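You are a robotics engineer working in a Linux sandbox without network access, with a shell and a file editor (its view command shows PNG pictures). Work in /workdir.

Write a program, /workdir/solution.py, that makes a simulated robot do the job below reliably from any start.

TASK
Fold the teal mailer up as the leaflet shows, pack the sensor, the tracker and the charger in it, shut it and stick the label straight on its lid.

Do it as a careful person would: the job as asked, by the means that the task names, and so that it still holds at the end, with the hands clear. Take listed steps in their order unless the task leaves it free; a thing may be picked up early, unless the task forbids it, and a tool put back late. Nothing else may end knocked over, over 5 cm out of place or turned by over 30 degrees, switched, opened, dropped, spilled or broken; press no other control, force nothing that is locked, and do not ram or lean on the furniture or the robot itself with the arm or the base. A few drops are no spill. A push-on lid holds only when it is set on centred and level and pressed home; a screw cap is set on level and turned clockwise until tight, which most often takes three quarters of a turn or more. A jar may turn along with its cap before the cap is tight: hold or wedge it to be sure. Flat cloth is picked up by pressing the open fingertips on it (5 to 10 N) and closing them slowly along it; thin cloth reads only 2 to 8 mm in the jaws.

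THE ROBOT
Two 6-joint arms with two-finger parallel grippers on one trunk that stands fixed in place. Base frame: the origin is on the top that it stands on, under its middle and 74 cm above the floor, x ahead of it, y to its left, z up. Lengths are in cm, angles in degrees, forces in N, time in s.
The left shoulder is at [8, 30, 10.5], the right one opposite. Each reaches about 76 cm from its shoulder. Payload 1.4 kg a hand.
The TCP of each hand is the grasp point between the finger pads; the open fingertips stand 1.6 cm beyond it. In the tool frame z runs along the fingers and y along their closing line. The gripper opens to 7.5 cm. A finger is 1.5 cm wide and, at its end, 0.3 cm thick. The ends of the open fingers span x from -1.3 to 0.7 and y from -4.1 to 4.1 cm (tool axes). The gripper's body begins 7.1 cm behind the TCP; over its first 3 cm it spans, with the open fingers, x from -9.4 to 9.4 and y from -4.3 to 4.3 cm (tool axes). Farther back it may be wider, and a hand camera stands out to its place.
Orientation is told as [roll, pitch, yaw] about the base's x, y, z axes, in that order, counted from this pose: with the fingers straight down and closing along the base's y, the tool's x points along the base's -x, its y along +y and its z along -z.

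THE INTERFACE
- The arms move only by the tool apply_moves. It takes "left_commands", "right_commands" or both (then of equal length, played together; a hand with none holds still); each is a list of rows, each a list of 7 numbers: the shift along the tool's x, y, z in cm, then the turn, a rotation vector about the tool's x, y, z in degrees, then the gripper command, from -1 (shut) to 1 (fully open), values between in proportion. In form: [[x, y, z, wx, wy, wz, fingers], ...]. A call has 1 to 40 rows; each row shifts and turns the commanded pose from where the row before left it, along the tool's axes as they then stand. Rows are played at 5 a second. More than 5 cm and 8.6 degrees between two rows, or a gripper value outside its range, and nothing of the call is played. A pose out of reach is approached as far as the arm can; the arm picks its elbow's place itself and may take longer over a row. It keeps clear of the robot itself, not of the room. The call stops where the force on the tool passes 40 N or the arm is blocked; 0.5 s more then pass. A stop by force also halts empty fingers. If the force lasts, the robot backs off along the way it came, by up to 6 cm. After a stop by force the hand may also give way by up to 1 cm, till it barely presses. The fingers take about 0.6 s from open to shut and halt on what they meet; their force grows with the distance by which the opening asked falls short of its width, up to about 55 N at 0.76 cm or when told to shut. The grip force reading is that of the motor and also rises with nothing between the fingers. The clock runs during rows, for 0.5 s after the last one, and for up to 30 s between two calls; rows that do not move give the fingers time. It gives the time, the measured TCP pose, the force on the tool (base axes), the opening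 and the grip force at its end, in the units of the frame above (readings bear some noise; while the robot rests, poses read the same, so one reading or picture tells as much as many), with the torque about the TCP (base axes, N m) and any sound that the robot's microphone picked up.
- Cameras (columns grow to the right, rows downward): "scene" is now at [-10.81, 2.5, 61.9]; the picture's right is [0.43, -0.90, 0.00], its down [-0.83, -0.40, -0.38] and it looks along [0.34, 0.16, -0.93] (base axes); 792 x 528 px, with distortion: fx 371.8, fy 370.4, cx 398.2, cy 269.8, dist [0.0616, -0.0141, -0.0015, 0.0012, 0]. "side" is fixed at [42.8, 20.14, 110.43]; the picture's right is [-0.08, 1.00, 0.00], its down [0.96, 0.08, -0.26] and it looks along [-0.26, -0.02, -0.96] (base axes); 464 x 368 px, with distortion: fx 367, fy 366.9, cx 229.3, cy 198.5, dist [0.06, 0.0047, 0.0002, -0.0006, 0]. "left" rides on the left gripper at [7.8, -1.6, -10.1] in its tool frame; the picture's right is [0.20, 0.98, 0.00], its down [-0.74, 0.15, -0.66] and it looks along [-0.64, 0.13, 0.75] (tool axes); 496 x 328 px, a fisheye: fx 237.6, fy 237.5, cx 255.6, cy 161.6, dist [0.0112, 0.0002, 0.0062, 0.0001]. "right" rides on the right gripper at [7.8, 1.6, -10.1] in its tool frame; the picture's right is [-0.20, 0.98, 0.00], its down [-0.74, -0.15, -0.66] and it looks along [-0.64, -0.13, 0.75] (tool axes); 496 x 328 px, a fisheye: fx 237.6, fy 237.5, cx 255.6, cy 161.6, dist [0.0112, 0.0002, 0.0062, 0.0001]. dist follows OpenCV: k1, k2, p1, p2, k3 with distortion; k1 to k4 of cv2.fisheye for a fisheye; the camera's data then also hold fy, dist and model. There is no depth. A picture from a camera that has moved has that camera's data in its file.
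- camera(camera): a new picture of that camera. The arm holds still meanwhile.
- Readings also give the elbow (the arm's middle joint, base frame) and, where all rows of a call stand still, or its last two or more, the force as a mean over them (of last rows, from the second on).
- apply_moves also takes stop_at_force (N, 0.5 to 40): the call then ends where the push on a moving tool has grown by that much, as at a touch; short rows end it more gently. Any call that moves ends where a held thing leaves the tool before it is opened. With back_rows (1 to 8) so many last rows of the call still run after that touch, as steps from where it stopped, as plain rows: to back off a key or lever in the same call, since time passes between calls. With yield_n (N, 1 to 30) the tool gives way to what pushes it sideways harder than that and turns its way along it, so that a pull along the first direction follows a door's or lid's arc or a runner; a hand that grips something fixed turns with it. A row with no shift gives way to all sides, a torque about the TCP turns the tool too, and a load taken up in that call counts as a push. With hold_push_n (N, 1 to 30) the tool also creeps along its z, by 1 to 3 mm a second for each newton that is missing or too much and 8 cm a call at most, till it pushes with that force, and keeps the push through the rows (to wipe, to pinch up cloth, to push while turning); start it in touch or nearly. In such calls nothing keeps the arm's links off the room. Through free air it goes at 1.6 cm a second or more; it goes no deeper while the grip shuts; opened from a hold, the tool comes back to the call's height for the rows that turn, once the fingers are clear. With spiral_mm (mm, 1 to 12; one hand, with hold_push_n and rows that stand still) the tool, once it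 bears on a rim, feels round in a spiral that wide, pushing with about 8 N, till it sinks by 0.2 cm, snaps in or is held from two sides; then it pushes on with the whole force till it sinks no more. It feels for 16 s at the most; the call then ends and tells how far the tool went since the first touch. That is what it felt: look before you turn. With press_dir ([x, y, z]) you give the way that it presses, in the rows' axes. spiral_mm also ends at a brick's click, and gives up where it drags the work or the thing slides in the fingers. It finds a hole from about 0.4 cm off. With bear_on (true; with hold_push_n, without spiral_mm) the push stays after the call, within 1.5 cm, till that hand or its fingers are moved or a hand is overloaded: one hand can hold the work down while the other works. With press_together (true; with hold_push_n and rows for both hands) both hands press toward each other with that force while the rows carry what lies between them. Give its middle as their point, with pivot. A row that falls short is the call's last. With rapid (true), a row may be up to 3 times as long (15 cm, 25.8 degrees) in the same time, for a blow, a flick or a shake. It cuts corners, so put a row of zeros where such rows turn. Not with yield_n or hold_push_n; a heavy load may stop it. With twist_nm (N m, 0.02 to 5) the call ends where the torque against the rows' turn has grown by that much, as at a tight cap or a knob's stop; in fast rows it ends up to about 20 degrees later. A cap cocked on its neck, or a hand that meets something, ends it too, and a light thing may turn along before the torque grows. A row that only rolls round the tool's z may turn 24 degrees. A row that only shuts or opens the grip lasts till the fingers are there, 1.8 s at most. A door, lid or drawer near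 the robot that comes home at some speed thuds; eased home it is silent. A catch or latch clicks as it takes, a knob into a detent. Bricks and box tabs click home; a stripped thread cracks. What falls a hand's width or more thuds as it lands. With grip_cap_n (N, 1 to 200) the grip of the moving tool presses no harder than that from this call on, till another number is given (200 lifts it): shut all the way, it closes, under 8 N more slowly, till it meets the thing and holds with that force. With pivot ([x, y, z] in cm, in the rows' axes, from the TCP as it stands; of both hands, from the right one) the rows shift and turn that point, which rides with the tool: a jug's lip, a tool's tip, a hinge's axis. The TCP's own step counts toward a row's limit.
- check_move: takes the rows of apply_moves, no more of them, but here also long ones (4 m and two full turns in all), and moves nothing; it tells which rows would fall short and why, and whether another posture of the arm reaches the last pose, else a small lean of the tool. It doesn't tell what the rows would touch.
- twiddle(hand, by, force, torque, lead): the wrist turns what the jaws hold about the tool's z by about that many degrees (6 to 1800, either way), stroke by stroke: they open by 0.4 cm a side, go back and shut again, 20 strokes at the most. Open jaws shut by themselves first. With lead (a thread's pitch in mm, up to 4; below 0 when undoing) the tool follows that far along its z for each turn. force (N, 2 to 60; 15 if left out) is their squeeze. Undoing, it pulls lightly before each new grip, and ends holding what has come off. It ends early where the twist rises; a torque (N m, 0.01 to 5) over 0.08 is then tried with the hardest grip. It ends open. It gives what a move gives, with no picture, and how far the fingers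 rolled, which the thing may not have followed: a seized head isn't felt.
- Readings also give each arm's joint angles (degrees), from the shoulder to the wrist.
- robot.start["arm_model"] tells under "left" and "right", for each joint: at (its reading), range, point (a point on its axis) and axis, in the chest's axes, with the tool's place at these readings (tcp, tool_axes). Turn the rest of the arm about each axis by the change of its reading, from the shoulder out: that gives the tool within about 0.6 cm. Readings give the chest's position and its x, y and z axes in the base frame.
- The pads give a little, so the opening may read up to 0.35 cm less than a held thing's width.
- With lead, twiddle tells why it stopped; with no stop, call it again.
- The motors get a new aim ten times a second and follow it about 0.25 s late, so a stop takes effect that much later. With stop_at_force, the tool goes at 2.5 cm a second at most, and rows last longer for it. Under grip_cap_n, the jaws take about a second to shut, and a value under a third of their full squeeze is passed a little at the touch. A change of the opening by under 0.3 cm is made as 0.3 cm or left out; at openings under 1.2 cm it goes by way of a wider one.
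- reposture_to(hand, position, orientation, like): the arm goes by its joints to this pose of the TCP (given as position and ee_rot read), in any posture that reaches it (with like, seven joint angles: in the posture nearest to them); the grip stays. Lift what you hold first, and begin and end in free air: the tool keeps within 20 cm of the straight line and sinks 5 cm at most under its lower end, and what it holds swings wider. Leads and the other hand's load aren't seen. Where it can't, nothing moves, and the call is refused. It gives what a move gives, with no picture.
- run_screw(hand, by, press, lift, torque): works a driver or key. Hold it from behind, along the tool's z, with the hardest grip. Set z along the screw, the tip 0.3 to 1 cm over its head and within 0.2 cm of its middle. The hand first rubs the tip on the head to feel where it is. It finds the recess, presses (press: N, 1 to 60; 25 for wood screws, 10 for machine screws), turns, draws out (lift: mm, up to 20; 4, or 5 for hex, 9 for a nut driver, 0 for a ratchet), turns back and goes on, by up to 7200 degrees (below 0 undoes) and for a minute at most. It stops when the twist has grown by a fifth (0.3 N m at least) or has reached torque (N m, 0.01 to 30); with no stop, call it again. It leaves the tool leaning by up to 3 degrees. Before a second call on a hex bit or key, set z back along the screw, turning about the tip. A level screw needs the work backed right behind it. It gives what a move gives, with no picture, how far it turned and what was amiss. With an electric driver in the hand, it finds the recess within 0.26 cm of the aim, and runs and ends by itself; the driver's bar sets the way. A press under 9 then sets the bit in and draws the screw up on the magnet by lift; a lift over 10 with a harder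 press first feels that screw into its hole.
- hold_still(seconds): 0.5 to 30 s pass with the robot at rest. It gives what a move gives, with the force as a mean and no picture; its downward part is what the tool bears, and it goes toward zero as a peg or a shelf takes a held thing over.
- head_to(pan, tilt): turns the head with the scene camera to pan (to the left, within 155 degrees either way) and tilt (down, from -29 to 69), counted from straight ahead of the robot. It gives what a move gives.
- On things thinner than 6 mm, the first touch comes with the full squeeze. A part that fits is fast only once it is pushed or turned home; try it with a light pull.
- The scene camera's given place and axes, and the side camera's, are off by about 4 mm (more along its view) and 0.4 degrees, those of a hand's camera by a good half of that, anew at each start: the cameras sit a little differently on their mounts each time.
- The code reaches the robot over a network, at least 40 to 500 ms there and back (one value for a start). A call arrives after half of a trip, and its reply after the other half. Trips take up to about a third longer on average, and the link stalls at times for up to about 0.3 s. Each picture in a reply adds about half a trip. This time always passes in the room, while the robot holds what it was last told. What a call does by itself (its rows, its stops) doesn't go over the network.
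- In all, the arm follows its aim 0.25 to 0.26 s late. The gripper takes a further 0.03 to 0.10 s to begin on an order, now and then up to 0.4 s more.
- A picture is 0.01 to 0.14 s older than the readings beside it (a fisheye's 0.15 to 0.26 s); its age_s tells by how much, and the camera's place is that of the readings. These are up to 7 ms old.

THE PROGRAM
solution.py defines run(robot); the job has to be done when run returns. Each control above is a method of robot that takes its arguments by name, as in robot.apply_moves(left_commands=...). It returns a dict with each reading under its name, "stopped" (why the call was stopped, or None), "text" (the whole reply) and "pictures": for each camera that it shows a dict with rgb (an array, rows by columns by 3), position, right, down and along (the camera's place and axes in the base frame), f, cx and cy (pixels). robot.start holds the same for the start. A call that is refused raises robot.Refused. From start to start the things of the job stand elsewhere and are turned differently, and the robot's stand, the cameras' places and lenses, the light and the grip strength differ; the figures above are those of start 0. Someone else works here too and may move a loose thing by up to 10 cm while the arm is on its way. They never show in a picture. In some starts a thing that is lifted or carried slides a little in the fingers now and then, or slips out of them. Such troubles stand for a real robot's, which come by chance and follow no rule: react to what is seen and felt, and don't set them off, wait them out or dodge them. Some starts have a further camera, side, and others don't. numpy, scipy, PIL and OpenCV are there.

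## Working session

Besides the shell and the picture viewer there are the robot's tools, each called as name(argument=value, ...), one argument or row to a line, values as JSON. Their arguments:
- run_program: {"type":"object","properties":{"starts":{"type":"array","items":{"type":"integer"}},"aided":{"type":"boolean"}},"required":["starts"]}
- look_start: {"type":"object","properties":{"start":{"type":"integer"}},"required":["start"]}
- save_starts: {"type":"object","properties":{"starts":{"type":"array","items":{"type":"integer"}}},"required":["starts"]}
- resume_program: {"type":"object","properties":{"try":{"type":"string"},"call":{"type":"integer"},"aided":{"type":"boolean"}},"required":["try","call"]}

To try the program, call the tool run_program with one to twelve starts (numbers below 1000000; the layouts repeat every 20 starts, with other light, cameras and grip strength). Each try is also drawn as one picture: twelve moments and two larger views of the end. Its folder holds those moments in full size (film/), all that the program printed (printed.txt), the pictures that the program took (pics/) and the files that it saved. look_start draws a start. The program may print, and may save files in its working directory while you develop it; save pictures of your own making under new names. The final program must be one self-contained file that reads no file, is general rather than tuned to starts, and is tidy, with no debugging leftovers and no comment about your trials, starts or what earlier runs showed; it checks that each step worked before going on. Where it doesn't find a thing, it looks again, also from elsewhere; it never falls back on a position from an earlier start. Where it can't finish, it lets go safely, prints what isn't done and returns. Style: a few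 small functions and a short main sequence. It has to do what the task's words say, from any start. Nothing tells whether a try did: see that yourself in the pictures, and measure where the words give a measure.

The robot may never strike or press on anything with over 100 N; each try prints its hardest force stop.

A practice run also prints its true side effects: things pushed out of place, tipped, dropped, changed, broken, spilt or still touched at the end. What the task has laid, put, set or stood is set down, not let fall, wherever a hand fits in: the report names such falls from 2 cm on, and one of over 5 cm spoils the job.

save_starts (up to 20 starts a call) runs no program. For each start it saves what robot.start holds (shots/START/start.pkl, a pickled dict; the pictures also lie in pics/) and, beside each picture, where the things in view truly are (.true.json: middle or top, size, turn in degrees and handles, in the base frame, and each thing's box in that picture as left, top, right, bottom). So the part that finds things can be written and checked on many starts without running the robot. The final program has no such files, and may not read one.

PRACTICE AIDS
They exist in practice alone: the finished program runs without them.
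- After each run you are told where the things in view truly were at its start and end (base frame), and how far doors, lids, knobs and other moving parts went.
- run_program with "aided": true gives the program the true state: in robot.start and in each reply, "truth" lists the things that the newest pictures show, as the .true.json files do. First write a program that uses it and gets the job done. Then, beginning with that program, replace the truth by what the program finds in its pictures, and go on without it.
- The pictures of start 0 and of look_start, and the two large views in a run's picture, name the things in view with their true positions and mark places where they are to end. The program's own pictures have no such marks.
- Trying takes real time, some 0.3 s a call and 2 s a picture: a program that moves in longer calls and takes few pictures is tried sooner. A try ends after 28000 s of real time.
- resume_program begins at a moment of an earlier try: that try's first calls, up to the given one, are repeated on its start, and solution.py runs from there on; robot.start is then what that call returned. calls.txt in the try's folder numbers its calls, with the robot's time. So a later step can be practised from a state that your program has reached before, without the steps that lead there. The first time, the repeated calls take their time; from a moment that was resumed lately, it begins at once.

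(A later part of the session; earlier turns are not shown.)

run_program(
  starts=[22,18,39,40,46,48,50,52,53,54,55,27],
  aided=true,
)

```text
start 22: the program ran to its end; ended at 1280 s after 543 calls; force stops 0; side effects: none; picture: runs/050_start22/film.png
truly, at the start (base frame, cm): teal mailer middle [19.9, 12.6, 0.2], turned 69.0 degrees; sensor middle [22.1, -22.8, 0.9], turned 82.0 degrees; teal mailer inside top [19.5, 12.7, 0.3], turned 69.0 degrees; tracker middle [14.3, -18.1, 0.9], turned 56.0 degrees; charger middle [1.8, -13.3, 0.9], turned 132.0 degrees; label middle [11.5, 49.9, 7.5], turned 62.0 degrees; teal mailer right front ear middle [32.3, 20.7, 0.2], turned to -0.0 degrees (shut 90.0, open 0.0); teal mailer right inner wall middle [27.0, 31.2, 0.2], turned to 0.0 degrees (shut 90.0, open 0.0); teal mailer right wall top middle [25.8, 28.0, 0.2], turned to 0.0 degrees (shut 90.0, open 0.0); teal mailer right outer wall middle [24.5, 24.7, 0.2], turned to -0.0 degrees (shut 90.0, open 0.0); teal mailer front wall middle [28.1, 9.4, 0.2], turned to 0.0 degrees (shut 90.0, open 0.0); teal mailer right back ear middle [16.1, 26.8, 0.2], turned to 0.0 degrees (shut 90.0, open 0.0); teal mailer back wall middle [11.7, 15.7, 0.2], turned to -0.0 degrees (shut 90.0, open 0.0); teal mailer left front ear middle [23.7, -1.7, 0.2], turned to -0.0 degrees (shut 90.0, open 0.0); teal mailer right lid wing middle [7.5, 29.1, 0.2], turned to 0.0 degrees (shut 90.0, open 0.0); teal mailer left inner wall middle [12.8, -6.1, 0.2], turned to 0.0 degrees (shut 90.0, open 0.0)
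truly, at the end (base frame, cm): teal mailer middle [25.8, -5.5, 0.2], turned 35.0 degrees; teal mailer inside top [25.6, -5.2, 0.3], turned 35.0 degrees; charger middle [20.0, -7.8, 1.2], turned 123.0 degrees; label middle [27.1, -4.0, 6.4], turned -146.0 degrees; teal mailer left front ear middle [19.9, -13.6, 3.2], turned to 89.5 degrees (shut 90.0, open 0.0); teal mailer front wall middle [29.1, -10.1, 3.3], turned to 89.5 degrees (shut 90.0, open 0.0); teal mailer tuck flap middle [28.9, -9.9, 3.2], turned to 88.1 degrees (shut 90.0, open 0.0); teal mailer left wall top middle [18.0, -11.0, 6.5], turned to 87.0 degrees (shut 90.0, open 0.0); teal mailer left lid wing middle [18.6, -10.5, 3.9], turned to 89.1 degrees (shut 90.0, open 0.0); teal mailer left outer wall middle [17.8, -11.2, 3.3], turned to 89.6 degrees (shut 90.0, open 0.0); teal mailer left inner wall middle [18.3, -10.8, 3.4], turned to 92.3 degrees (shut 90.0, open 0.0); teal mailer lid middle [25.8, -5.5, 6.2], turned to 91.5 degrees (shut 90.0, open 0.0); teal mailer left back ear middle [16.2, -8.5, 3.1], turned to 89.5 degrees (shut 90.0, open 0.0); label feeder middle [7.9, 51.8, 3.8], turned 62.0 degrees; teal mailer right front ear middle [35.4, -2.6, 3.2], turned to 89.5 degrees (shut 90.0, open 0.0); teal mailer right back ear middle [31.8, 2.5, 3.1], turned to 89.5 degrees (shut 90.0, open 0.0)
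truly, parts that move: teal mailer right front ear turns from 90 (shut) to 0 (open) degrees: -0 at the start, -76.3 to 155.7 on the way, 89.5 at the end; teal mailer right inner wall turns from 90 (shut) to 0 (open) degrees: 0 at the start, 0 to 109.5 on the way, 92.1 at the end; teal mailer right wall top turns from 90 (shut) to 0 (open) degrees: 0 at the start, -0.9 to 97.9 on the way, 87.3 at the end; teal mailer right outer wall turns from 90 (shut) to 0 (open) degrees: -0 at the start, -0.9 to 90.5 on the way, 89.6 at the end; teal mailer front wall turns from 90 (shut) to 0 (open) degrees: 0 at the start, 0 to 160.5 on the way, 89.5 at the end; teal mailer right back ear turns from 90 (shut) to 0 (open) degrees: 0 at the start, -73.4 to 157.7 on the way, 89.5 at the end; teal mailer back wall turns from 90 (shut) to 0 (open) degrees: -0 at the start, -0.4 to 159.5 on the way, 90.9 at the end; teal mailer left front ear turns from 90 (shut) to 0 (open) degrees: -0 at the start, -76.3 to 157.3 on the way, 89.5 at the end

start 18: the program ran to its end; ended at 1267 s after 525 calls; force stops 0; side effects: none; picture: runs/050_start18/film.png
truly, at the start (base frame, cm): teal mailer middle [21.7, 17.7, 0.2], turned 119.0 degrees; sensor middle [27.8, -10.9, 0.9], turned 96.0 degrees; teal mailer inside top [21.4, 17.5, 0.3], turned 119.0 degrees; tracker middle [20.3, -13.6, 0.9], turned 99.0 degrees; charger middle [3.3, -13.9, 0.9], turned 69.0 degrees; label middle [19.6, 56.1, 7.5], turned 70.0 degrees; teal mailer front wall middle [29.4, 21.9, 0.2], turned to 0.0 degrees (shut 90.0, open 0.0); teal mailer right front ear middle [23.6, 32.4, 0.2], turned to -0.0 degrees (shut 90.0, open 0.0); teal mailer left front ear middle [35.1, 11.3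, 0.2], turned to -0.0 degrees (shut 90.0, open 0.0); teal mailer right outer wall middle [15.5, 29.1, 0.2], turned to -0.0 degrees (shut 90.0, open 0.0); teal mailer left outer wall middle [28.0, 6.3, 0.2], turned to -0.0 degrees (shut 90.0, open 0.0); teal mailer right wall top middle [13.8, 32.2, 0.2], turned to 0.0 degrees (shut 90.0, open 0.0); teal mailer left wall top middle [29.6, 3.2, 0.2], turned to 0.0 degrees (shut 90.0, open 0.0); teal mailer right inner wall middle [12.2, 35.2, 0.2], turned to 0.0 degrees (shut 90.0, open 0.0); teal mailer left inner wall middle [31.3, 0.2, 0.2], turned to 0.0 degrees (shut 90.0, open 0.0); teal mailer back wall middle [14.0, 13.5, 0.2], turned to -0.0 degrees (shut 90.0, open 0.0)
truly, at the end (base frame, cm): teal mailer middle [25.8, -5.8, 0.2], turned 36.0 degrees; sensor middle [29.3, -2.5, 1.2], turned 126.0 degrees; teal mailer inside top [25.5, -5.5, 0.3], turned 36.0 degrees; charger middle [20.4, -8.2, 1.2], turned 126.0 degrees; label middle [26.9, -4.6, 6.4], turned -144.0 degrees; teal mailer left front ear middle [20.0, -14.0, 3.2], turned to 89.5 degrees (shut 90.0, open 0.0); teal mailer front wall middle [29.1, -10.4, 3.3], turned to 89.4 degrees (shut 90.0, open 0.0); teal mailer tuck flap middle [28.9, -10.2, 3.2], turned to 88.1 degrees (shut 90.0, open 0.0); teal mailer left wall top middle [18.1, -11.5, 6.5], turned to 88.9 degrees (shut 90.0, open 0.0); teal mailer left lid wing middle [18.6, -10.9, 3.9], turned to 89.1 degrees (shut 90.0, open 0.0); teal mailer left outer wall middle [17.8, -11.7, 3.3], turned to 89.6 degrees (shut 90.0, open 0.0); teal mailer left inner wall middle [18.4, -11.2, 3.4], turned to 90.4 degrees (shut 90.0, open 0.0); teal mailer lid middle [25.7, -5.8, 6.2], turned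 to 91.5 degrees (shut 90.0, open 0.0); label feeder middle [15.8, 57.5, 3.8], turned 70.0 degrees; teal mailer left back ear middle [16.3, -8.9, 3.1], turned to 89.5 degrees (shut 90.0, open 0.0); teal mailer right front ear middle [35.3, -2.8, 3.2], turned to 89.5 degrees (shut 90.0, open 0.0)
truly, parts that move: teal mailer front wall turns from 90 (shut) to 0 (open) degrees: 0 at the start, 0 to 159.2 on the way, 89.4 at the end; teal mailer right front ear turns from 90 (shut) to 0 (open) degrees: -0 at the start, -72.3 to 155.9 on the way, 89.5 at the end; teal mailer left front ear turns from 90 (shut) to 0 (open) degrees: -0 at the start, -72.3 to 155.6 on the way, 89.5 at the end; teal mailer right outer wall turns from 90 (shut) to 0 (open) degrees: -0 at the start, -3.6 to 90.5 on the way, 89.6 at the end; teal mailer left outer wall turns from 90 (shut) to 0 (open) degrees: -0 at the start, -0.8 to 90.5 on the way, 89.6 at the end; teal mailer right wall top turns from 90 (shut) to 0 (open) degrees: 0 at the start, -1 to 99 on the way, 88 at the end; teal mailer left wall top turns from 90 (shut) to 0 (open) degrees: 0 at the start, -0.9 to 99.1 on the way, 88.9 at the end; teal mailer right inner wall turns from 90 (shut) to 0 (open) degrees: 0 at the start, 0 to 100.2 on the way, 91.4 at the end

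start 39: the program ran to its end; ended at 1113 s after 506 calls; force stops 0; side effects: none; picture: runs/050_start39/film.png
truly, at the start (base frame, cm): teal mailer middle [21.4, 17.8, 0.2], turned 63.0 degrees; sensor middle [22.4, -6.0, 0.9], turned 99.0 degrees; teal mailer inside top [21.0, 17.9, 0.3], turned 63.0 degrees; tracker middle [24.0, -15.1, 0.9], turned 115.0 degrees; charger middle [7.7, -10.0, 0.9], turned 86.0 degrees; label middle [8.6, 51.9, 7.5], turned 65.0 degrees; teal mailer right front ear middle [34.5, 24.6, 0.2], turned to -0.0 degrees (shut 90.0, open 0.0); teal mailer right inner wall middle [30.4, 35.5, 0.2], turned to 0.0 degrees (shut 90.0, open 0.0); teal mailer right wall top middle [28.8, 32.5, 0.2], turned to 0.0 degrees (shut 90.0, open 0.0); teal mailer right outer wall middle [27.2, 29.4, 0.2], turned to -0.0 degrees (shut 90.0, open 0.0); teal mailer front wall middle [29.2, 13.8, 0.2], turned to 0.0 degrees (shut 90.0, open 0.0); teal mailer right back ear middle [19.1, 32.4, 0.2], turned to 0.0 degrees (shut 90.0, open 0.0); teal mailer back wall middle [13.5, 21.7, 0.2], turned to -0.0 degrees (shut 90.0, open 0.0); teal mailer left front ear middle [23.7, 3.2, 0.2], turned to -0.0 degrees (shut 90.0, open 0.0); teal mailer left outer wall middle [15.5, 6.2, 0.2], turned to -0.0 degrees (shut 90.0, open 0.0); teal mailer lid middle [5.8, 25.6, 0.2], turned to -0.0 degrees (shut 90.0, open 0.0)
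truly, at the end (base frame, cm): teal mailer middle [26.2, -5.7, 0.2], turned 35.0 degrees; sensor middle [29.9, -2.6, 1.2], turned 128.0 degrees; teal mailer inside top [26.0, -5.4, 0.3], turned 35.0 degrees; tracker middle [25.6, -5.9, 1.2], turned 125.0 degrees; label middle [27.1, -4.2, 6.4], turned -145.0 degrees; teal mailer left front ear middle [20.2, -13.8, 3.2], turned to 89.5 degrees (shut 90.0, open 0.0); teal mailer front wall middle [29.5, -10.4, 3.3], turned to 89.4 degrees (shut 90.0, open 0.0); teal mailer tuck flap middle [29.3, -10.1, 3.2], turned to 88.1 degrees (shut 90.0, open 0.0); teal mailer left wall top middle [18.4, -11.2, 6.5], turned to 88.0 degrees (shut 90.0, open 0.0); teal mailer left lid wing middle [19.0, -10.6, 3.9], turned to 89.1 degrees (shut 90.0, open 0.0); teal mailer left outer wall middle [18.1, -11.4, 3.3], turned to 89.6 degrees (shut 90.0, open 0.0); teal mailer left inner wall middle [18.7, -11.0, 3.4], turned to 91.4 degrees (shut 90.0, open 0.0); teal mailer lid middle [26.2, -5.7, 6.2], turned to 91.4 degrees (shut 90.0, open 0.0); teal mailer left back ear middle [16.6, -8.7, 3.1], turned to 89.5 degrees (shut 90.0, open 0.0); teal mailer right front ear middle [35.8, -2.8, 3.2], turned to 89.5 degrees (shut 90.0, open 0.0); teal mailer right back ear middle [32.2, 2.3, 3.1], turned to 89.5 degrees (shut 90.0, open 0.0)
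truly, parts that move: teal mailer right front ear turns from 90 (shut) to 0 (open) degrees: -0 at the start, -46 to 157.3 on the way, 89.5 at the end; teal mailer right inner wall turns from 90 (shut) to 0 (open) degrees: 0 at the start, 0 to 97.3 on the way, 93 at the end; teal mailer right wall top turns from 90 (shut) to 0 (open) degrees: 0 at the start, -0.9 to 98.8 on the way, 86.4 at the end; teal mailer right outer wall turns from 90 (shut) to 0 (open) degrees: -0 at the start, -4.5 to 90.5 on the way, 89.6 at the end; teal mailer front wall turns from 90 (shut) to 0 (open) degrees: 0 at the start, 0 to 151.4 on the way, 89.4 at the end; teal mailer right back ear turns from 90 (shut) to 0 (open) degrees: 0 at the start, -76.1 to 157.1 on the way, 89.5 at the end; teal mailer back wall turns from 90 (shut) to 0 (open) degrees: -0 at the start, -0 to 160.4 on the way, 91 at the end; teal mailer left front ear turns from 90 (shut) to 0 (open) degrees: -0 at the start, -46 to 157 on the way, 89.5 at the end

start 40: the program ran to its end; ended at 1232 s after 533 calls; force stops 1, the hardest at 40 N; side effects: none; picture: runs/050_start40/film.png
truly, at the start (base frame, cm): teal mailer middle [22.6, 16.8, 0.2], turned 100.0 degrees; sensor middle [25.2, -16.8, 0.9], turned 68.0 degrees; teal mailer inside top [22.2, 16.7, 0.3], turned 100.0 degrees; tracker middle [16.4, -14.7, 0.9], turned 64.0 degrees; charger middle [8.1, -13.4, 0.9], turned 76.0 degrees; label middle [14.0, 58.0, 7.5], turned 71.0 degrees; teal mailer right front ear middle [29.2, 30.0, 0.2], turned to -0.0 degrees (shut 90.0, open 0.0); teal mailer front wall middle [31.3, 18.2, 0.2], turned to 0.0 degrees (shut 90.0, open 0.0); teal mailer right outer wall middle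 [20.5, 29.6, 0.2], turned to -0.0 degrees (shut 90.0, open 0.0); teal mailer right wall top middle [19.9, 33.0, 0.2], turned to 0.0 degrees (shut 90.0, open 0.0); teal mailer right inner wall middle [19.3, 36.4, 0.2], turned to 0.0 degrees (shut 90.0, open 0.0); teal mailer left front ear middle [33.2, 6.4, 0.2], turned to -0.0 degrees (shut 90.0, open 0.0); teal mailer right back ear middle [12.1, 27.1, 0.2], turned to 0.0 degrees (shut 90.0, open 0.0); teal mailer back wall middle [13.9, 15.3, 0.2], turned to -0.0 degrees (shut 90.0, open 0.0); teal mailer left outer wall middle [24.8, 3.9, 0.2], turned to -0.0 degrees (shut 90.0, open 0.0); teal mailer left inner wall middle [26.0, -2.9, 0.2], turned to 0.0 degrees (shut 90.0, open 0.0)
truly, at the end (base frame, cm): teal mailer middle [26.1, -4.2, 0.2], turned 46.0 degrees; sensor middle [28.1, 0.7, 1.2], turned -43.0 degrees; teal mailer inside top [25.8, -3.9, 0.3], turned 46.0 degrees; charger middle [21.0, -7.3, 1.2], turned 134.0 degrees; label middle [26.6, -2.2, 6.4], turned -135.0 degrees; teal mailer left front ear middle [21.8, -13.2, 3.2], turned to 89.5 degrees (shut 90.0, open 0.0); teal mailer left wall top middle [19.5, -11.0, 6.5], turned to 88.4 degrees (shut 90.0, open 0.0); teal mailer front wall middle [30.2, -8.1, 3.3], turned to 89.5 degrees (shut 90.0, open 0.0); teal mailer tuck flap middle [30.0, -7.9, 3.2], turned to 88.1 degrees (shut 90.0, open 0.0); teal mailer left outer wall middle [19.3, -11.3, 3.3], turned to 89.6 degrees (shut 90.0, open 0.0); teal mailer left inner wall middle [19.8, -10.8, 3.4], turned to 91.0 degrees (shut 90.0, open 0.0); teal mailer left lid wing middle [20.0, -10.4, 3.9], turned to 89.1 degrees (shut 90.0, open 0.0); teal mailer right back ear middle [30.4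, 4.9, 3.1], turned to 89.5 degrees (shut 90.0, open 0.0); teal mailer left back ear middle [17.3, -8.9, 3.1], turned to 89.5 degrees (shut 90.0, open 0.0); teal mailer lid middle [26.0, -4.1, 6.2], turned to 91.5 degrees (shut 90.0, open 0.0); teal mailer right wall top middle [32.7, 2.7, 6.4], turned to 93.7 degrees (shut 90.0, open 0.0)
truly, parts that move: teal mailer right front ear turns from 90 (shut) to 0 (open) degrees: -0 at the start, -59 to 156.4 on the way, 89.5 at the end; teal mailer front wall turns from 90 (shut) to 0 (open) degrees: 0 at the start, 0 to 155.1 on the way, 89.5 at the end; teal mailer right outer wall turns from 90 (shut) to 0 (open) degrees: -0 at the start, -0.4 to 90.5 on the way, 89.6 at the end; teal mailer right wall top turns from 90 (shut) to 0 (open) degrees: 0 at the start, -0.5 to 98.6 on the way, 93.7 at the end; teal mailer right inner wall turns from 90 (shut) to 0 (open) degrees: 0 at the start, 0 to 95.6 on the way, 85.6 at the end; teal mailer left front ear turns from 90 (shut) to 0 (open) degrees: -0 at the start, -59 to 157.1 on the way, 89.5 at the end; teal mailer right back ear turns from 90 (shut) to 0 (open) degrees: 0 at the start, -74.6 to 158.5 on the way, 89.5 at the end; teal mailer back wall turns from 90 (shut) to 0 (open) degrees: -0 at the start, -0.1 to 159.9 on the way, 91 at the end

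start 46: the program ran to its end; ended at 1437 s after 559 calls; force stops 2, the hardest at 40 N; side effects: none; picture: runs/050_start46/film.png
truly, at the start (base frame, cm): teal mailer middle [23.1, 20.3, 0.2], turned 111.0 degrees; sensor middle [22.5, -16.7, 0.9], turned 109.0 degrees; teal mailer inside top [22.7, 20.2, 0.3], turned 111.0 degrees; tracker middle [13.1, -9.2, 0.9], turned 58.0 degrees; charger middle [4.2, -13.1, 0.9], turned 77.0 degrees; label middle [13.8, 54.4, 7.5], turned 126.0 degrees; teal mailer front wall middle [31.2, 23.6, 0.2], turned to 0.0 degrees (shut 90.0, open 0.0); teal mailer right front ear middle [26.7, 34.7, 0.2], turned to -0.0 degrees (shut 90.0, open 0.0); teal mailer left front ear middle [35.5, 12.4, 0.2], turned to -0.0 degrees (shut 90.0, open 0.0); teal mailer right outer wall middle [18.3, 32.4, 0.2], turned to -0.0 degrees (shut 90.0, open 0.0); teal mailer right wall top middle [17.0, 35.7, 0.2], turned to 0.0 degrees (shut 90.0, open 0.0); teal mailer left outer wall middle [27.8, 8.2, 0.2], turned to -0.0 degrees (shut 90.0, open 0.0); teal mailer right inner wall middle [15.8, 38.9, 0.2], turned to 0.0 degrees (shut 90.0, open 0.0); teal mailer left wall top middle [29.1, 5.0, 0.2], turned to 0.0 degrees (shut 90.0, open 0.0); teal mailer back wall middle [14.9, 17.1, 0.2], turned to -0.0 degrees (shut 90.0, open 0.0); teal mailer left inner wall middle [30.3, 1.8, 0.2], turned to 0.0 degrees (shut 90.0, open 0.0)
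truly, at the end (base frame, cm): teal mailer middle [25.0, -5.7, 0.2], turned 36.0 degrees; sensor middle [28.6, -1.9, 1.2], turned -52.0 degrees; teal mailer inside top [24.8, -5.4, 0.3], turned 36.0 degrees; charger middle [19.6, -7.9, 1.2], turned 125.0 degrees; label middle [26.6, -4.5, 6.4], turned -144.0 degrees; teal mailer front wall middle [28.3, -10.3, 3.3], turned to 89.4 degrees (shut 90.0, open 0.0); teal mailer left front ear middle [19.1, -13.8, 3.2], turned to 89.5 degrees (shut 90.0, open 0.0); teal mailer tuck flap middle [28.1, -10.1, 3.2], turned to 88.1 degrees (shut 90.0, open 0.0); teal mailer left wall top middle [17.3, -11.3, 6.5], turned to 89.4 degrees (shut 90.0, open 0.0); teal mailer left lid wing middle [17.8, -10.7, 3.9], turned to 89.1 degrees (shut 90.0, open 0.0); teal mailer left outer wall middle [17.0, -11.4, 3.3], turned to 89.6 degrees (shut 90.0, open 0.0); teal mailer left inner wall middle [17.6, -11.0, 3.4], turned to 89.9 degrees (shut 90.0, open 0.0); teal mailer lid middle [25.0, -5.6, 6.2], turned to 91.5 degrees (shut 90.0, open 0.0); label feeder middle [10.5, 52.1, 3.8], turned 126.0 degrees; teal mailer left back ear middle [15.5, -8.7, 3.1], turned to 89.5 degrees (shut 90.0, open 0.0); teal mailer right front ear middle [34.6, -2.7, 3.2], turned to 89.5 degrees (shut 90.0, open 0.0)
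truly, parts that move: teal mailer front wall turns from 90 (shut) to 0 (open) degrees: 0 at the start, 0 to 158.9 on the way, 89.4 at the end; teal mailer right front ear turns from 90 (shut) to 0 (open) degrees: -0 at the start, -71.5 to 155.5 on the way, 89.5 at the end; teal mailer left front ear turns from 90 (shut) to 0 (open) degrees: -0 at the start, -71.5 to 156.3 on the way, 89.5 at the end; teal mailer right outer wall turns from 90 (shut) to 0 (open) degrees: -0 at the start, -0.4 to 90.5 on the way, 89.6 at the end; teal mailer right wall top turns from 90 (shut) to 0 (open) degrees: 0 at the start, -1.1 to 98.4 on the way, 87.7 at the end; teal mailer left outer wall turns from 90 (shut) to 0 (open) degrees: -0 at the start, -1.8 to 90.5 on the way, 89.6 at the end; teal mailer right inner wall turns from 90 (shut) to 0 (open) degrees: 0 at the start, 0 to 96.7 on the way, 91.6 at the end; teal mailer left wall top turns from 90 (shut) to 0 (open) degrees: 0 at the start, 0 to 99.1 on the way, 89.4 at the end

start 48: the program ran to its end; ended at 1153 s after 492 calls; force stops 0; side effects: none; picture: runs/050_start48/film.png
truly, at the start (base frame, cm): teal mailer middle [24.9, 21.1, 0.2], turned 95.0 degrees; sensor middle [23.3, -8.0, 0.9], turned 101.0 degrees; teal mailer inside top [24.5, 21.0, 0.3], turned 95.0 degrees; tracker middle [14.2, -15.3, 0.9], turned 48.0 degrees; charger middle [13.4, -0.5, 0.9], turned 131.0 degrees; label middle [3.2, 50.4, 7.5], turned 85.0 degrees; teal mailer right front ear middle [32.5, 33.8, 0.2], turned to -0.0 degrees (shut 90.0, open 0.0); teal mailer front wall middle [33.7, 21.8, 0.2], turned to -0.0 degrees (shut 90.0, open 0.0); teal mailer right outer wall middle [23.8, 34.0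, 0.2], turned to -0.0 degrees (shut 90.0, open 0.0); teal mailer right wall top middle [23.5, 37.5, 0.2], turned to 0.0 degrees (shut 90.0, open 0.0); teal mailer left front ear middle [34.6, 9.9, 0.2], turned to -0.0 degrees (shut 90.0, open 0.0); teal mailer right inner wall middle [23.2, 40.9, 0.2], turned to 0.0 degrees (shut 90.0, open 0.0); teal mailer right back ear middle [15.3, 32.3, 0.2], turned to 0.0 degrees (shut 90.0, open 0.0); teal mailer left outer wall middle [26.1, 8.1, 0.2], turned to -0.0 degrees (shut 90.0, open 0.0); teal mailer back wall middle [16.1, 20.3, 0.2], turned to -0.0 degrees (shut 90.0, open 0.0); teal mailer left wall top middle [26.4, 4.7, 0.2], turned to 0.0 degrees (shut 90.0, open 0.0)
truly, at the end (base frame, cm): teal mailer middle [25.7, -5.4, 0.2], turned 35.0 degrees; sensor middle [29.2, -2.1, 1.2], turned 124.0 degrees; teal mailer inside top [25.5, -5.1, 0.3], turned 35.0 degrees; charger middle [20.1, -7.7, 1.2], turned 124.0 degrees; label middle [26.3, -4.1, 6.4], turned -146.0 degrees; teal mailer left front ear middle [19.8, -13.5, 3.2], turned to 89.5 degrees (shut 90.0, open 0.0); teal mailer front wall middle [29.0, -10.1, 3.3], turned to 89.5 degrees (shut 90.0, open 0.0); teal mailer tuck flap middle [28.8, -9.8, 3.2], turned to 88.1 degrees (shut 90.0, open 0.0); teal mailer left wall top middle [18.0, -10.9, 6.5], turned to 88.6 degrees (shut 90.0, open 0.0); teal mailer left lid wing middle [18.5, -10.4, 3.9], turned to 89.1 degrees (shut 90.0, open 0.0); teal mailer left outer wall middle [17.7, -11.1, 3.3], turned to 89.6 degrees (shut 90.0, open 0.0); teal mailer left inner wall middle [18.3, -10.7, 3.4], turned to 90.8 degrees (shut 90.0, open 0.0); teal mailer lid middle [25.7, -5.4, 6.2], turned to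 91.5 degrees (shut 90.0, open 0.0); teal mailer left back ear middle [16.2, -8.4, 3.1], turned to 89.5 degrees (shut 90.0, open 0.0); teal mailer right back ear middle [31.7, 2.6, 3.1], turned to 89.5 degrees (shut 90.0, open 0.0); teal mailer right front ear middle [35.3, -2.5, 3.2], turned to 89.5 degrees (shut 90.0, open 0.0)
truly, parts that move: teal mailer right front ear turns from 90 (shut) to 0 (open) degrees: -0 at the start, -70.3 to 156.1 on the way, 89.5 at the end; teal mailer front wall turns from 90 (shut) to 0 (open) degrees: -0 at the start, -0 to 158.6 on the way, 89.5 at the end; teal mailer right outer wall turns from 90 (shut) to 0 (open) degrees: -0 at the start, -0.4 to 90.5 on the way, 89.6 at the end; teal mailer right wall top turns from 90 (shut) to 0 (open) degrees: 0 at the start, -0.5 to 98.7 on the way, 86.2 at the end; teal mailer left front ear turns from 90 (shut) to 0 (open) degrees: -0 at the start, -70.3 to 156.9 on the way, 89.5 at the end; teal mailer right inner wall turns from 90 (shut) to 0 (open) degrees: 0 at the start, 0 to 109.8 on the way, 93.1 at the end; teal mailer right back ear turns from 90 (shut) to 0 (open) degrees: 0 at the start, -75.1 to 157.7 on the way, 89.5 at the end; teal mailer left outer wall turns from 90 (shut) to 0 (open) degrees: -0 at the start, -0.1 to 90.5 on the way, 89.6 at the end

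start 50: the program ran to its end; ended at 1319 s after 507 calls; force stops 0; side effects: none; picture: runs/050_start50/film.png
truly, at the start (base frame, cm): teal mailer middle [23.6, 23.1, 0.2], turned 96.0 degrees; sensor middle [23.2, -17.6, 0.9], turned 116.0 degrees; teal mailer inside top [23.2, 23.0, 0.3], turned 96.0 degrees; tracker middle [14.3, -10.1, 0.9], turned 104.0 degrees; charger middle [3.5, -11.0, 0.9], turned 114.0 degrees; label middle [2.0, 48.1, 7.5], turned 85.0 degrees; teal mailer front wall middle [32.3, 24.0, 0.2], turned to 0.0 degrees (shut 90.0, open 0.0); teal mailer right front ear middle [30.9, 35.9, 0.2], turned to -0.0 degrees (shut 90.0, open 0.0); teal mailer left front ear middle [33.4, 12.0, 0.2], turned to -0.0 degrees (shut 90.0, open 0.0); teal mailer right outer wall middle [22.2, 36.0, 0.2], turned to -0.0 degrees (shut 90.0, open 0.0); teal mailer right wall top middle [21.8, 39.5, 0.2], turned to 0.0 degrees (shut 90.0, open 0.0); teal mailer right inner wall middle [21.5, 42.9, 0.2], turned to 0.0 degrees (shut 90.0, open 0.0); teal mailer left outer wall middle [24.9, 10.1, 0.2], turned to -0.0 degrees (shut 90.0, open 0.0); teal mailer back wall middle [14.8, 22.1, 0.2], turned to -0.0 degrees (shut 90.0, open 0.0); teal mailer left wall top middle [25.3, 6.7, 0.2], turned to 0.0 degrees (shut 90.0, open 0.0); teal mailer left inner wall middle [25.7, 3.3, 0.2], turned to 0.0 degrees (shut 90.0, open 0.0)
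truly, at the end (base frame, cm): teal mailer middle [25.8, -5.5, 0.2], turned 34.0 degrees; sensor middle [29.4, -1.8, 1.2], turned 124.0 degrees; teal mailer inside top [25.5, -5.1, 0.3], turned 34.0 degrees; charger middle [20.2, -8.1, 1.2], turned 124.0 degrees; label middle [26.7, -4.2, 6.4], turned -145.0 degrees; teal mailer front wall middle [29.0, -10.2, 3.3], turned to 89.4 degrees (shut 90.0, open 0.0); teal mailer left front ear middle [19.7, -13.5, 3.2], turned to 89.5 degrees (shut 90.0, open 0.0); teal mailer tuck flap middle [28.8, -9.9, 3.2], turned to 88.1 degrees (shut 90.0, open 0.0); teal mailer left wall top middle [17.9, -10.8, 6.5], turned to 88.6 degrees (shut 90.0, open 0.0); teal mailer left lid wing middle [18.5, -10.3, 3.9], turned to 89.1 degrees (shut 90.0, open 0.0); teal mailer left outer wall middle [17.6, -11.0, 3.3], turned to 89.6 degrees (shut 90.0, open 0.0); teal mailer left inner wall middle [18.2, -10.6, 3.4], turned to 90.8 degrees (shut 90.0, open 0.0); teal mailer lid middle [25.7, -5.4, 6.2], turned to 91.5 degrees (shut 90.0, open 0.0); teal mailer left back ear middle [16.2, -8.3, 3.1], turned to 89.5 degrees (shut 90.0, open 0.0); teal mailer right back ear middle [31.9, 2.5, 3.1], turned to 89.5 degrees (shut 90.0, open 0.0); teal mailer right front ear middle [35.4, -2.7, 3.2], turned to 89.5 degrees (shut 90.0, open 0.0)
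truly, parts that move: teal mailer front wall turns from 90 (shut) to 0 (open) degrees: 0 at the start, 0 to 158.5 on the way, 89.4 at the end; teal mailer right front ear turns from 90 (shut) to 0 (open) degrees: -0 at the start, -70.1 to 156.6 on the way, 89.5 at the end; teal mailer left front ear turns from 90 (shut) to 0 (open) degrees: -0 at the start, -70.1 to 157.1 on the way, 89.5 at the end; teal mailer right outer wall turns from 90 (shut) to 0 (open) degrees: -0 at the start, -0.4 to 90.5 on the way, 89.6 at the end; teal mailer right wall top turns from 90 (shut) to 0 (open) degrees: 0 at the start, -0.5 to 98.7 on the way, 85.3 at the end; teal mailer right inner wall turns from 90 (shut) to 0 (open) degrees: 0 at the start, 0 to 111.2 on the way, 94 at the end; teal mailer left outer wall turns from 90 (shut) to 0 (open) degrees: -0 at the start, -3.8 to 90.5 on the way, 89.6 at the end; teal mailer back wall turns from 90 (shut) to 0 (open) degrees: -0 at the start, -0 to 159.5 on the way, 90.9 at the end

start 52: the program ran to its end; ended at 1284 s after 585 calls; force stops 0; side effects: none; picture: runs/050_start52/film.png
truly, at the start (base frame, cm): teal mailer middle [21.9, 18.1, 0.2], turned 119.0 degrees; sensor middle [22.1, -15.2, 0.9], turned 74.0 degrees; teal mailer inside top [21.6, 17.9, 0.3], turned 119.0 degrees; tracker middle [13.0, -16.4, 0.9], turned 87.0 degrees; charger middle [3.3, -10.4, 0.9], turned 64.0 degrees; label middle [14.9, 51.8, 7.5], turned 59.0 degrees; teal mailer front wall middle [29.7, 22.2, 0.2], turned to 0.0 degrees (shut 90.0, open 0.0); teal mailer right front ear middle [23.8, 32.7, 0.2], turned to -0.0 degrees (shut 90.0, open 0.0); teal mailer left front ear middle [35.3, 11.7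, 0.2], turned to -0.0 degrees (shut 90.0, open 0.0); teal mailer right outer wall middle [15.7, 29.5, 0.2], turned to -0.0 degrees (shut 90.0, open 0.0); teal mailer left outer wall middle [28.2, 6.6, 0.2], turned to -0.0 degrees (shut 90.0, open 0.0); teal mailer left wall top middle [29.8, 3.6, 0.2], turned to 0.0 degrees (shut 90.0, open 0.0); teal mailer left inner wall middle [31.5, 0.6, 0.2], turned to 0.0 degrees (shut 90.0, open 0.0); teal mailer back wall middle [14.2, 13.8, 0.2], turned to -0.0 degrees (shut 90.0, open 0.0); teal mailer right back ear middle [8.6, 24.5, 0.2], turned to 0.0 degrees (shut 90.0, open 0.0); teal mailer left back ear middle [20.1, 3.4, 0.2], turned to 0.0 degrees (shut 90.0, open 0.0)
truly, at the end (base frame, cm): teal mailer middle [25.1, -5.6, 0.2], turned 35.0 degrees; sensor middle [28.4, -1.7, 1.2], turned 125.0 degrees; teal mailer inside top [24.8, -5.2, 0.3], turned 35.0 degrees; charger middle [19.1, -7.5, 1.2], turned 124.0 degrees; label middle [26.7, -4.3, 6.4], turned -145.0 degrees; teal mailer front wall middle [28.4, -10.2, 3.3], turned to 89.5 degrees (shut 90.0, open 0.0); teal mailer left front ear middle [19.2, -13.7, 3.2], turned to 89.5 degrees (shut 90.0, open 0.0); teal mailer tuck flap middle [28.2, -10.0, 3.2], turned to 88.1 degrees (shut 90.0, open 0.0); teal mailer left wall top middle [17.3, -11.1, 6.5], turned to 83.0 degrees (shut 90.0, open 0.0); teal mailer left lid wing middle [17.9, -10.5, 3.9], turned to 89.1 degrees (shut 90.0, open 0.0); teal mailer left inner wall middle [17.6, -10.9, 3.4], turned to 96.3 degrees (shut 90.0, open 0.0); teal mailer left outer wall middle [17.0, -11.3, 3.3], turned to 89.6 degrees (shut 90.0, open 0.0); teal mailer lid middle [25.0, -5.5, 6.2], turned to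 91.5 degrees (shut 90.0, open 0.0); label feeder middle [11.4, 53.9, 3.8], turned 59.0 degrees; teal mailer left back ear middle [15.5, -8.6, 3.1], turned to 89.5 degrees (shut 90.0, open 0.0); teal mailer right front ear middle [34.7, -2.7, 3.2], turned to 89.5 degrees (shut 90.0, open 0.0)
truly, parts that move: teal mailer front wall turns from 90 (shut) to 0 (open) degrees: 0 at the start, 0 to 157.8 on the way, 89.5 at the end; teal mailer right front ear turns from 90 (shut) to 0 (open) degrees: -0 at the start, -67.6 to 155.8 on the way, 89.5 at the end; teal mailer left front ear turns from 90 (shut) to 0 (open) degrees: -0 at the start, -67.6 to 157 on the way, 89.5 at the end; teal mailer right outer wall turns from 90 (shut) to 0 (open) degrees: -0 at the start, -0.5 to 90.5 on the way, 89.6 at the end; teal mailer left outer wall turns from 90 (shut) to 0 (open) degrees: -0 at the start, -1.4 to 90.5 on the way, 89.6 at the end; teal mailer left wall top turns from 90 (shut) to 0 (open) degrees: 0 at the start, -0.6 to 98.9 on the way, 83 at the end; teal mailer left inner wall turns from 90 (shut) to 0 (open) degrees: 0 at the start, 0 to 110.6 on the way, 96.3 at the end; teal mailer back wall turns from 90 (shut) to 0 (open) degrees: -0 at the start, -0 to 160.6 on the way, 90.9 at the end

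start 53: the program ran to its end; ended at 1331 s after 562 calls; force stops 0; side effects: none; picture: runs/050_start53/film.png
truly, at the start (base frame, cm): teal mailer middle [22.9, 23.3, 0.2], turned 99.0 degrees; sensor middle [13.6, -3.0, 0.9], turned 76.0 degrees; teal mailer inside top [22.5, 23.2, 0.3], turned 99.0 degrees; tracker middle [19.8, -13.6, 0.9], turned 101.0 degrees; charger middle [5.4, -13.5, 0.9], turned 108.0 degrees; label middle [9.3, 58.4, 7.5], turned 89.0 degrees; teal mailer front wall middle [31.6, 24.7, 0.2], turned to 0.0 degrees (shut 90.0, open 0.0); teal mailer right front ear middle [29.6, 36.5, 0.2], turned to -0.0 degrees (shut 90.0, open 0.0); teal mailer left front ear middle [33.4, 12.9, 0.2], turned to -0.0 degrees (shut 90.0, open 0.0); teal mailer right outer wall middle [20.8, 36.1, 0.2], turned to -0.0 degrees (shut 90.0, open 0.0); teal mailer right wall top middle [20.3, 39.6, 0.2], turned to 0.0 degrees (shut 90.0, open 0.0); teal mailer left outer wall middle [25.0, 10.5, 0.2], turned to -0.0 degrees (shut 90.0, open 0.0); teal mailer right inner wall middle [19.7, 43.0, 0.2], turned to 0.0 degrees (shut 90.0, open 0.0); teal mailer left wall top middle [25.6, 7.0, 0.2], turned to 0.0 degrees (shut 90.0, open 0.0); teal mailer back wall middle [14.2, 21.9, 0.2], turned to -0.0 degrees (shut 90.0, open 0.0); teal mailer left inner wall middle [26.1, 3.7, 0.2], turned to 0.0 degrees (shut 90.0, open 0.0)
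truly, at the end (base frame, cm): teal mailer middle [25.4, -5.3, 0.2], turned 36.0 degrees; sensor middle [29.0, -1.7, 1.2], turned 125.0 degrees; teal mailer inside top [25.2, -5.0, 0.3], turned 36.0 degrees; charger middle [19.8, -7.6, 1.2], turned 124.0 degrees; label middle [27.0, -4.3, 6.4], turned -145.0 degrees; teal mailer front wall middle [28.7, -10.0, 3.3], turned to 89.5 degrees (shut 90.0, open 0.0); teal mailer left front ear middle [19.5, -13.5, 3.2], turned to 89.5 degrees (shut 90.0, open 0.0); teal mailer tuck flap middle [28.5, -9.7, 3.2], turned to 88.1 degrees (shut 90.0, open 0.0); teal mailer left wall top middle [17.7, -10.9, 6.5], turned to 86.9 degrees (shut 90.0, open 0.0); teal mailer left lid wing middle [18.2, -10.3, 3.9], turned to 89.1 degrees (shut 90.0, open 0.0); teal mailer left outer wall middle [17.4, -11.1, 3.3], turned to 89.6 degrees (shut 90.0, open 0.0); teal mailer left inner wall middle [18.0, -10.7, 3.4], turned to 92.4 degrees (shut 90.0, open 0.0); teal mailer lid middle [25.4, -5.3, 6.2], turned to 91.5 degrees (shut 90.0, open 0.0); teal mailer left back ear middle [15.9, -8.3, 3.1], turned to 89.5 degrees (shut 90.0, open 0.0); teal mailer right back ear middle [31.4, 2.7, 3.1], turned to 89.5 degrees (shut 90.0, open 0.0); teal mailer right front ear middle [35.0, -2.4, 3.2], turned to 89.5 degrees (shut 90.0, open 0.0)
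truly, parts that move: teal mailer front wall turns from 90 (shut) to 0 (open) degrees: 0 at the start, 0 to 158.6 on the way, 89.5 at the end; teal mailer right front ear turns from 90 (shut) to 0 (open) degrees: -0 at the start, -70.5 to 155.3 on the way, 89.5 at the end; teal mailer left front ear turns from 90 (shut) to 0 (open) degrees: -0 at the start, -70.5 to 156.1 on the way, 89.5 at the end; teal mailer right outer wall turns from 90 (shut) to 0 (open) degrees: -0 at the start, -7.4 to 90.5 on the way, 89.6 at the end; teal mailer right wall top turns from 90 (shut) to 0 (open) degrees: 0 at the start, -0.2 to 98.8 on the way, 87.5 at the end; teal mailer left outer wall turns from 90 (shut) to 0 (open) degrees: -0 at the start, -0.3 to 90.5 on the way, 89.6 at the end; teal mailer right inner wall turns from 90 (shut) to 0 (open) degrees: 0 at the start, 0 to 97.5 on the way, 91.9 at the end; teal mailer left wall top turns from 90 (shut) to 0 (open) degrees: 0 at the start, -0.5 to 99.2 on the way, 86.9 at the end

start 54: the program ran to its end; ended at 801 s after 376 calls; force stops 0; side effects: none; picture: runs/050_start54/film.png
truly, at the start (base frame, cm): teal mailer middle [23.5, 13.0, 0.2], turned 101.0 degrees; sensor middle [26.9, -18.1, 0.9], turned 127.0 degrees; teal mailer inside top [23.1, 12.9, 0.3], turned 101.0 degrees; tracker middle [17.2, -13.2, 0.9], turned 103.0 degrees; charger middle [7.6, -14.6, 0.9], turned 119.0 degrees; label middle [3.7, 45.2, 7.5], turned 58.0 degrees; teal mailer right front ear middle [29.7, 26.4, 0.2], turned to -0.0 degrees (shut 90.0, open 0.0); teal mailer front wall middle [32.1, 14.7, 0.2], turned to 0.0 degrees (shut 90.0, open 0.0); teal mailer right outer wall middle [21.0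, 25.8, 0.2], turned to -0.0 degrees (shut 90.0, open 0.0); teal mailer right wall top middle [20.3, 29.2, 0.2], turned to 0.0 degrees (shut 90.0, open 0.0); teal mailer right inner wall middle [19.7, 32.6, 0.2], turned to 0.0 degrees (shut 90.0, open 0.0); teal mailer left inner wall middle [27.2, -6.5, 0.2], turned to 0.0 degrees (shut 90.0, open 0.0); teal mailer left front ear middle [34.2, 2.9, 0.2], turned to -0.0 degrees (shut 90.0, open 0.0); teal mailer right back ear middle [12.7, 23.1, 0.2], turned to 0.0 degrees (shut 90.0, open 0.0); teal mailer left wall top middle [26.6, -3.2, 0.2], turned to 0.0 degrees (shut 90.0, open 0.0); teal mailer back wall middle [14.8, 11.3, 0.2], turned to -0.0 degrees (shut 90.0, open 0.0)
truly, at the end (base frame, cm): teal mailer middle [31.5, 0.5, 0.2], turned 89.0 degrees; sensor middle [20.7, -31.8, 0.9], turned -81.0 degrees; teal mailer inside top [31.1, 0.5, 0.3], turned 89.0 degrees; tracker middle [29.2, -34.7, 0.9], turned -1.0 degrees; charger middle [29.7, -27.9, 0.9], turned -1.0 degrees; label middle [3.7, 45.2, 7.5], turned 58.0 degrees; teal mailer left inner wall middle [31.1, -19.4, 0.2], turned to 0.5 degrees (shut 90.0, open 0.0); teal mailer left wall top middle [31.1, -15.9, 0.2], turned to -0.6 degrees (shut 90.0, open 0.0); teal mailer right lid wing middle [21.8, 11.8, 10.2], turned to -0.8 degrees (shut 90.0, open 0.0); teal mailer right wall top middle [31.7, 10.1, 6.5], turned to 83.9 degrees (shut 90.0, open 0.0); teal mailer left outer wall middle [31.2, -12.5, 0.2], turned to 0.4 degrees (shut 90.0, open 0.0); teal mailer right outer wall middle [31.7, 10.4, 3.3], turned to 89.6 degrees (shut 90.0, open 0.0); teal mailer left lid wing middle [21.4, -10.3, 10.2], turned to -1.0 degrees (shut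 90.0, open 0.0); teal mailer right front ear middle [34.9, 10.0, 3.2], turned to 89.5 degrees (shut 90.0, open 0.0); teal mailer right back ear middle [28.5, 10.1, 3.2], turned to 89.5 degrees (shut 90.0, open 0.0); teal mailer right inner wall middle [31.7, 9.7, 3.4], turned to 95.4 degrees (shut 90.0, open 0.0)
truly, parts that move: teal mailer right front ear turns from 90 (shut) to 0 (open) degrees: -0 at the start, -70.6 to 156.3 on the way, 89.5 at the end; teal mailer front wall turns from 90 (shut) to 0 (open) degrees: 0 at the start, 0 to 158.7 on the way, 88.5 at the end; teal mailer right outer wall turns from 90 (shut) to 0 (open) degrees: -0 at the start, -3.6 to 90.5 on the way, 89.6 at the end; teal mailer right wall top turns from 90 (shut) to 0 (open) degrees: 0 at the start, -0.5 to 98.8 on the way, 83.9 at the end; teal mailer right inner wall turns from 90 (shut) to 0 (open) degrees: 0 at the start, 0 to 110.1 on the way, 95.4 at the end; teal mailer left inner wall turns from 90 (shut) to 0 (open) degrees: 0 at the start, 0 to 1 on the way, 0.5 at the end; teal mailer left front ear turns from 90 (shut) to 0 (open) degrees: -0 at the start, -70.6 to 156.1 on the way, 93 at the end; teal mailer right back ear turns from 90 (shut) to 0 (open) degrees: 0 at the start, -76.3 to 155.7 on the way, 89.5 at the end

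start 55: the program ran to its end; ended at 756 s after 305 calls; force stops 2, the hardest at 40 N; side effects: none; picture: runs/050_start55/film.png
truly, at the start (base frame, cm): teal mailer middle [19.3, 23.1, 0.2], turned 102.0 degrees; sensor middle [24.6, -13.9, 0.9], turned 71.0 degrees; teal mailer inside top [18.9, 23.0, 0.3], turned 102.0 degrees; tracker middle [15.6, -9.8, 0.9], turned 90.0 degrees; charger middle [7.4, -7.8, 0.9], turned 101.0 degrees; label middle [7.7, 57.5, 7.5], turned 51.0 degrees; teal mailer front wall middle [27.9, 24.8, 0.2], turned to 0.0 degrees (shut 90.0, open 0.0); teal mailer right front ear middle [25.4, 36.6, 0.2], turned to -0.0 degrees (shut 90.0, open 0.0); teal mailer left front ear middle [30.2, 13.1, 0.2], turned to -0.0 degrees (shut 90.0, open 0.0); teal mailer right outer wall middle [16.7, 35.8, 0.2], turned to -0.0 degrees (shut 90.0, open 0.0); teal mailer right wall top middle [16.0, 39.2, 0.2], turned to 0.0 degrees (shut 90.0, open 0.0); teal mailer left outer wall middle [22.0, 10.3, 0.2], turned to -0.0 degrees (shut 90.0, open 0.0); teal mailer right inner wall middle [15.3, 42.5, 0.2], turned to 0.0 degrees (shut 90.0, open 0.0); teal mailer left wall top middle [22.7, 6.9, 0.2], turned to 0.0 degrees (shut 90.0, open 0.0); teal mailer back wall middle [10.7, 21.3, 0.2], turned to -0.0 degrees (shut 90.0, open 0.0); teal mailer left inner wall middle [23.4, 3.6, 0.2], turned to 0.0 degrees (shut 90.0, open 0.0)
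truly, at the end (base frame, cm): teal mailer middle [31.3, -0.5, 0.2], turned 85.0 degrees; sensor middle [21.3, -33.0, 0.9], turned -81.0 degrees; teal mailer inside top [30.9, -0.4, 0.3], turned 85.0 degrees; tracker middle [29.9, -34.9, 0.9], turned -1.0 degrees; charger middle [30.1, -28.0, 0.9], turned 0.0 degrees; label middle [7.7, 57.5, 7.5], turned 51.0 degrees; teal mailer left inner wall middle [29.7, -20.3, 0.2], turned to 0.7 degrees (shut 90.0, open 0.0); teal mailer right wall top middle [32.6, 15.2, 2.0], turned to 110.6 degrees (shut 90.0, open 0.0); teal mailer left wall top middle [30.0, -16.9, 0.2], turned to 0.1 degrees (shut 90.0, open 0.0); teal mailer right outer wall middle [32.4, 12.4, 0.9], turned to 14.0 degrees (shut 90.0, open 0.0); teal mailer right inner wall middle [32.4, 12.1, 1.4], turned to 71.6 degrees (shut 90.0, open 0.0); teal mailer right lid wing middle [21.3, 11.4, 9.7], turned to -0.1 degrees (shut 90.0, open 0.0); teal mailer left outer wall middle [30.3, -13.4, 0.2], turned to 0.1 degrees (shut 90.0, open 0.0); teal mailer left front ear middle [33.9, -10.1, 3.3], turned to 93.4 degrees (shut 90.0, open 0.0); teal mailer right back ear middle [28.5, 9.2, 3.5], turned to 92.9 degrees (shut 90.0, open 0.0); teal mailer left lid wing middle [19.5, -10.6, 9.7], turned to -0.3 degrees (shut 90.0, open 0.0)
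truly, parts that move: teal mailer front wall turns from 90 (shut) to 0 (open) degrees: 0 at the start, 0 to 158.9 on the way, 85.8 at the end; teal mailer right front ear turns from 90 (shut) to 0 (open) degrees: -0 at the start, -71.3 to 156.3 on the way, 95.2 at the end; teal mailer left front ear turns from 90 (shut) to 0 (open) degrees: -0 at the start, -71.3 to 157.1 on the way, 93.4 at the end; teal mailer right outer wall turns from 90 (shut) to 0 (open) degrees: -0 at the start, -28.4 to 90.5 on the way, 14 at the end; teal mailer right wall top turns from 90 (shut) to 0 (open) degrees: 0 at the start, -0.7 to 118.4 on the way, 110.6 at the end; teal mailer left outer wall turns from 90 (shut) to 0 (open) degrees: -0 at the start, -0.4 to 1.3 on the way, 0.1 at the end; teal mailer right inner wall turns from 90 (shut) to 0 (open) degrees: 0 at the start, 0 to 111.8 on the way, 71.6 at the end; teal mailer left wall top turns from 90 (shut) to 0 (open) degrees: 0 at the start, -0.9 to 0.3 on the way, 0.1 at the end

start 27: the program ran to its end; ended at 397 s after 127 calls; force stops 0; side effects: none; picture: runs/050_start27/film.png
truly, at the start (base frame, cm): teal mailer middle [17.1, 16.6, 0.2], turned 87.0 degrees; sensor middle [26.5, -7.6, 0.9], turned 92.0 degrees; teal mailer inside top [16.7, 16.6, 0.3], turned 87.0 degrees; tracker middle [15.0, -15.1, 0.9], turned 79.0 degrees; charger middle [0.7, -12.3, 0.9], turned 131.0 degrees; label middle [10.2, 59.8, 7.5], turned 126.0 degrees; teal mailer right front ear middle [26.5, 28.0, 0.2], turned to -0.0 degrees (shut 90.0, open 0.0); teal mailer front wall middle [25.9, 16.0, 0.2], turned to 0.0 degrees (shut 90.0, open 0.0); teal mailer right outer wall middle [17.9, 29.5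, 0.2], turned to -0.0 degrees (shut 90.0, open 0.0); teal mailer right wall top middle [18.1, 33.0, 0.2], turned to 0.0 degrees (shut 90.0, open 0.0); teal mailer right inner wall middle [18.3, 36.4, 0.2], turned to 0.0 degrees (shut 90.0, open 0.0); teal mailer left front ear middle [25.1, 4.1, 0.2], turned to -0.0 degrees (shut 90.0, open 0.0); teal mailer right back ear middle [9.2, 29.0, 0.2], turned to 0.0 degrees (shut 90.0, open 0.0); teal mailer back wall middle [8.3, 17.1, 0.2], turned to -0.0 degrees (shut 90.0, open 0.0); teal mailer left outer wall middle [16.4, 3.6, 0.2], turned to -0.0 degrees (shut 90.0, open 0.0); teal mailer left inner wall middle [16.0, -3.3, 0.2], turned to 0.0 degrees (shut 90.0, open 0.0)
truly, at the end (base frame, cm): teal mailer middle [17.1, 16.6, 0.2], turned 87.0 degrees; sensor middle [21.1, -32.2, 0.9], turned -79.0 degrees; teal mailer inside top [16.7, 16.6, 0.3], turned 87.0 degrees; tracker middle [29.7, -35.2, 0.9], turned -1.0 degrees; charger middle [-5.8, -18.5, 0.9], turned 134.0 degrees; label middle [10.2, 59.8, 7.5], turned 126.0 degrees; teal mailer right front ear middle [26.5, 28.0, 0.2], turned to -0.0 degrees (shut 90.0, open 0.0); teal mailer right inner wall middle [18.3, 36.4, 0.2], turned to 0.0 degrees (shut 90.0, open 0.0); teal mailer right wall top middle [18.1, 33.0, 0.2], turned to 0.0 degrees (shut 90.0, open 0.0); teal mailer right outer wall middle [17.9, 29.5, 0.2], turned to -0.0 degrees (shut 90.0, open 0.0); teal mailer front wall middle [25.9, 16.0, 0.2], turned to 0.0 degrees (shut 90.0, open 0.0); teal mailer right back ear middle [9.2, 29.0, 0.2], turned to 0.0 degrees (shut 90.0, open 0.0); teal mailer back wall middle [8.3, 17.1, 0.2], turned to -0.0 degrees (shut 90.0, open 0.0);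 teal mailer left front ear middle [25.1, 4.1, 0.2], turned to -0.0 degrees (shut 90.0, open 0.0); teal mailer right lid wing middle [0.3, 28.6, 0.2], turned to 0.0 degrees (shut 90.0, open 0.0); label feeder middle [6.9, 57.5, 3.8], turned 126.0 degrees
truly, parts that move: teal mailer right front ear turns from 90 (shut) to 0 (open) degrees: -0 at the start, -0 to -0 on the way, -0 at the end; teal mailer front wall turns from 90 (shut) to 0 (open) degrees: 0 at the start, 0 to 0 on the way, 0 at the end; teal mailer right outer wall turns from 90 (shut) to 0 (open) degrees: -0 at the start, -0 to -0 on the way, -0 at the end; teal mailer right wall top turns from 90 (shut) to 0 (open) degrees: 0 at the start, 0 to 0 on the way, 0 at the end; teal mailer right inner wall turns from 90 (shut) to 0 (open) degrees: 0 at the start, 0 to 0 on the way, 0 at the end; teal mailer left front ear turns from 90 (shut) to 0 (open) degrees: -0 at the start, -0 to -0 on the way, -0 at the end; teal mailer right back ear turns from 90 (shut) to 0 (open) degrees: 0 at the start, 0 to 0 on the way, 0 at the end; teal mailer back wall turns from 90 (shut) to 0 (open) degrees: -0 at the start, -0 to -0 on the way, -0 at the end
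```

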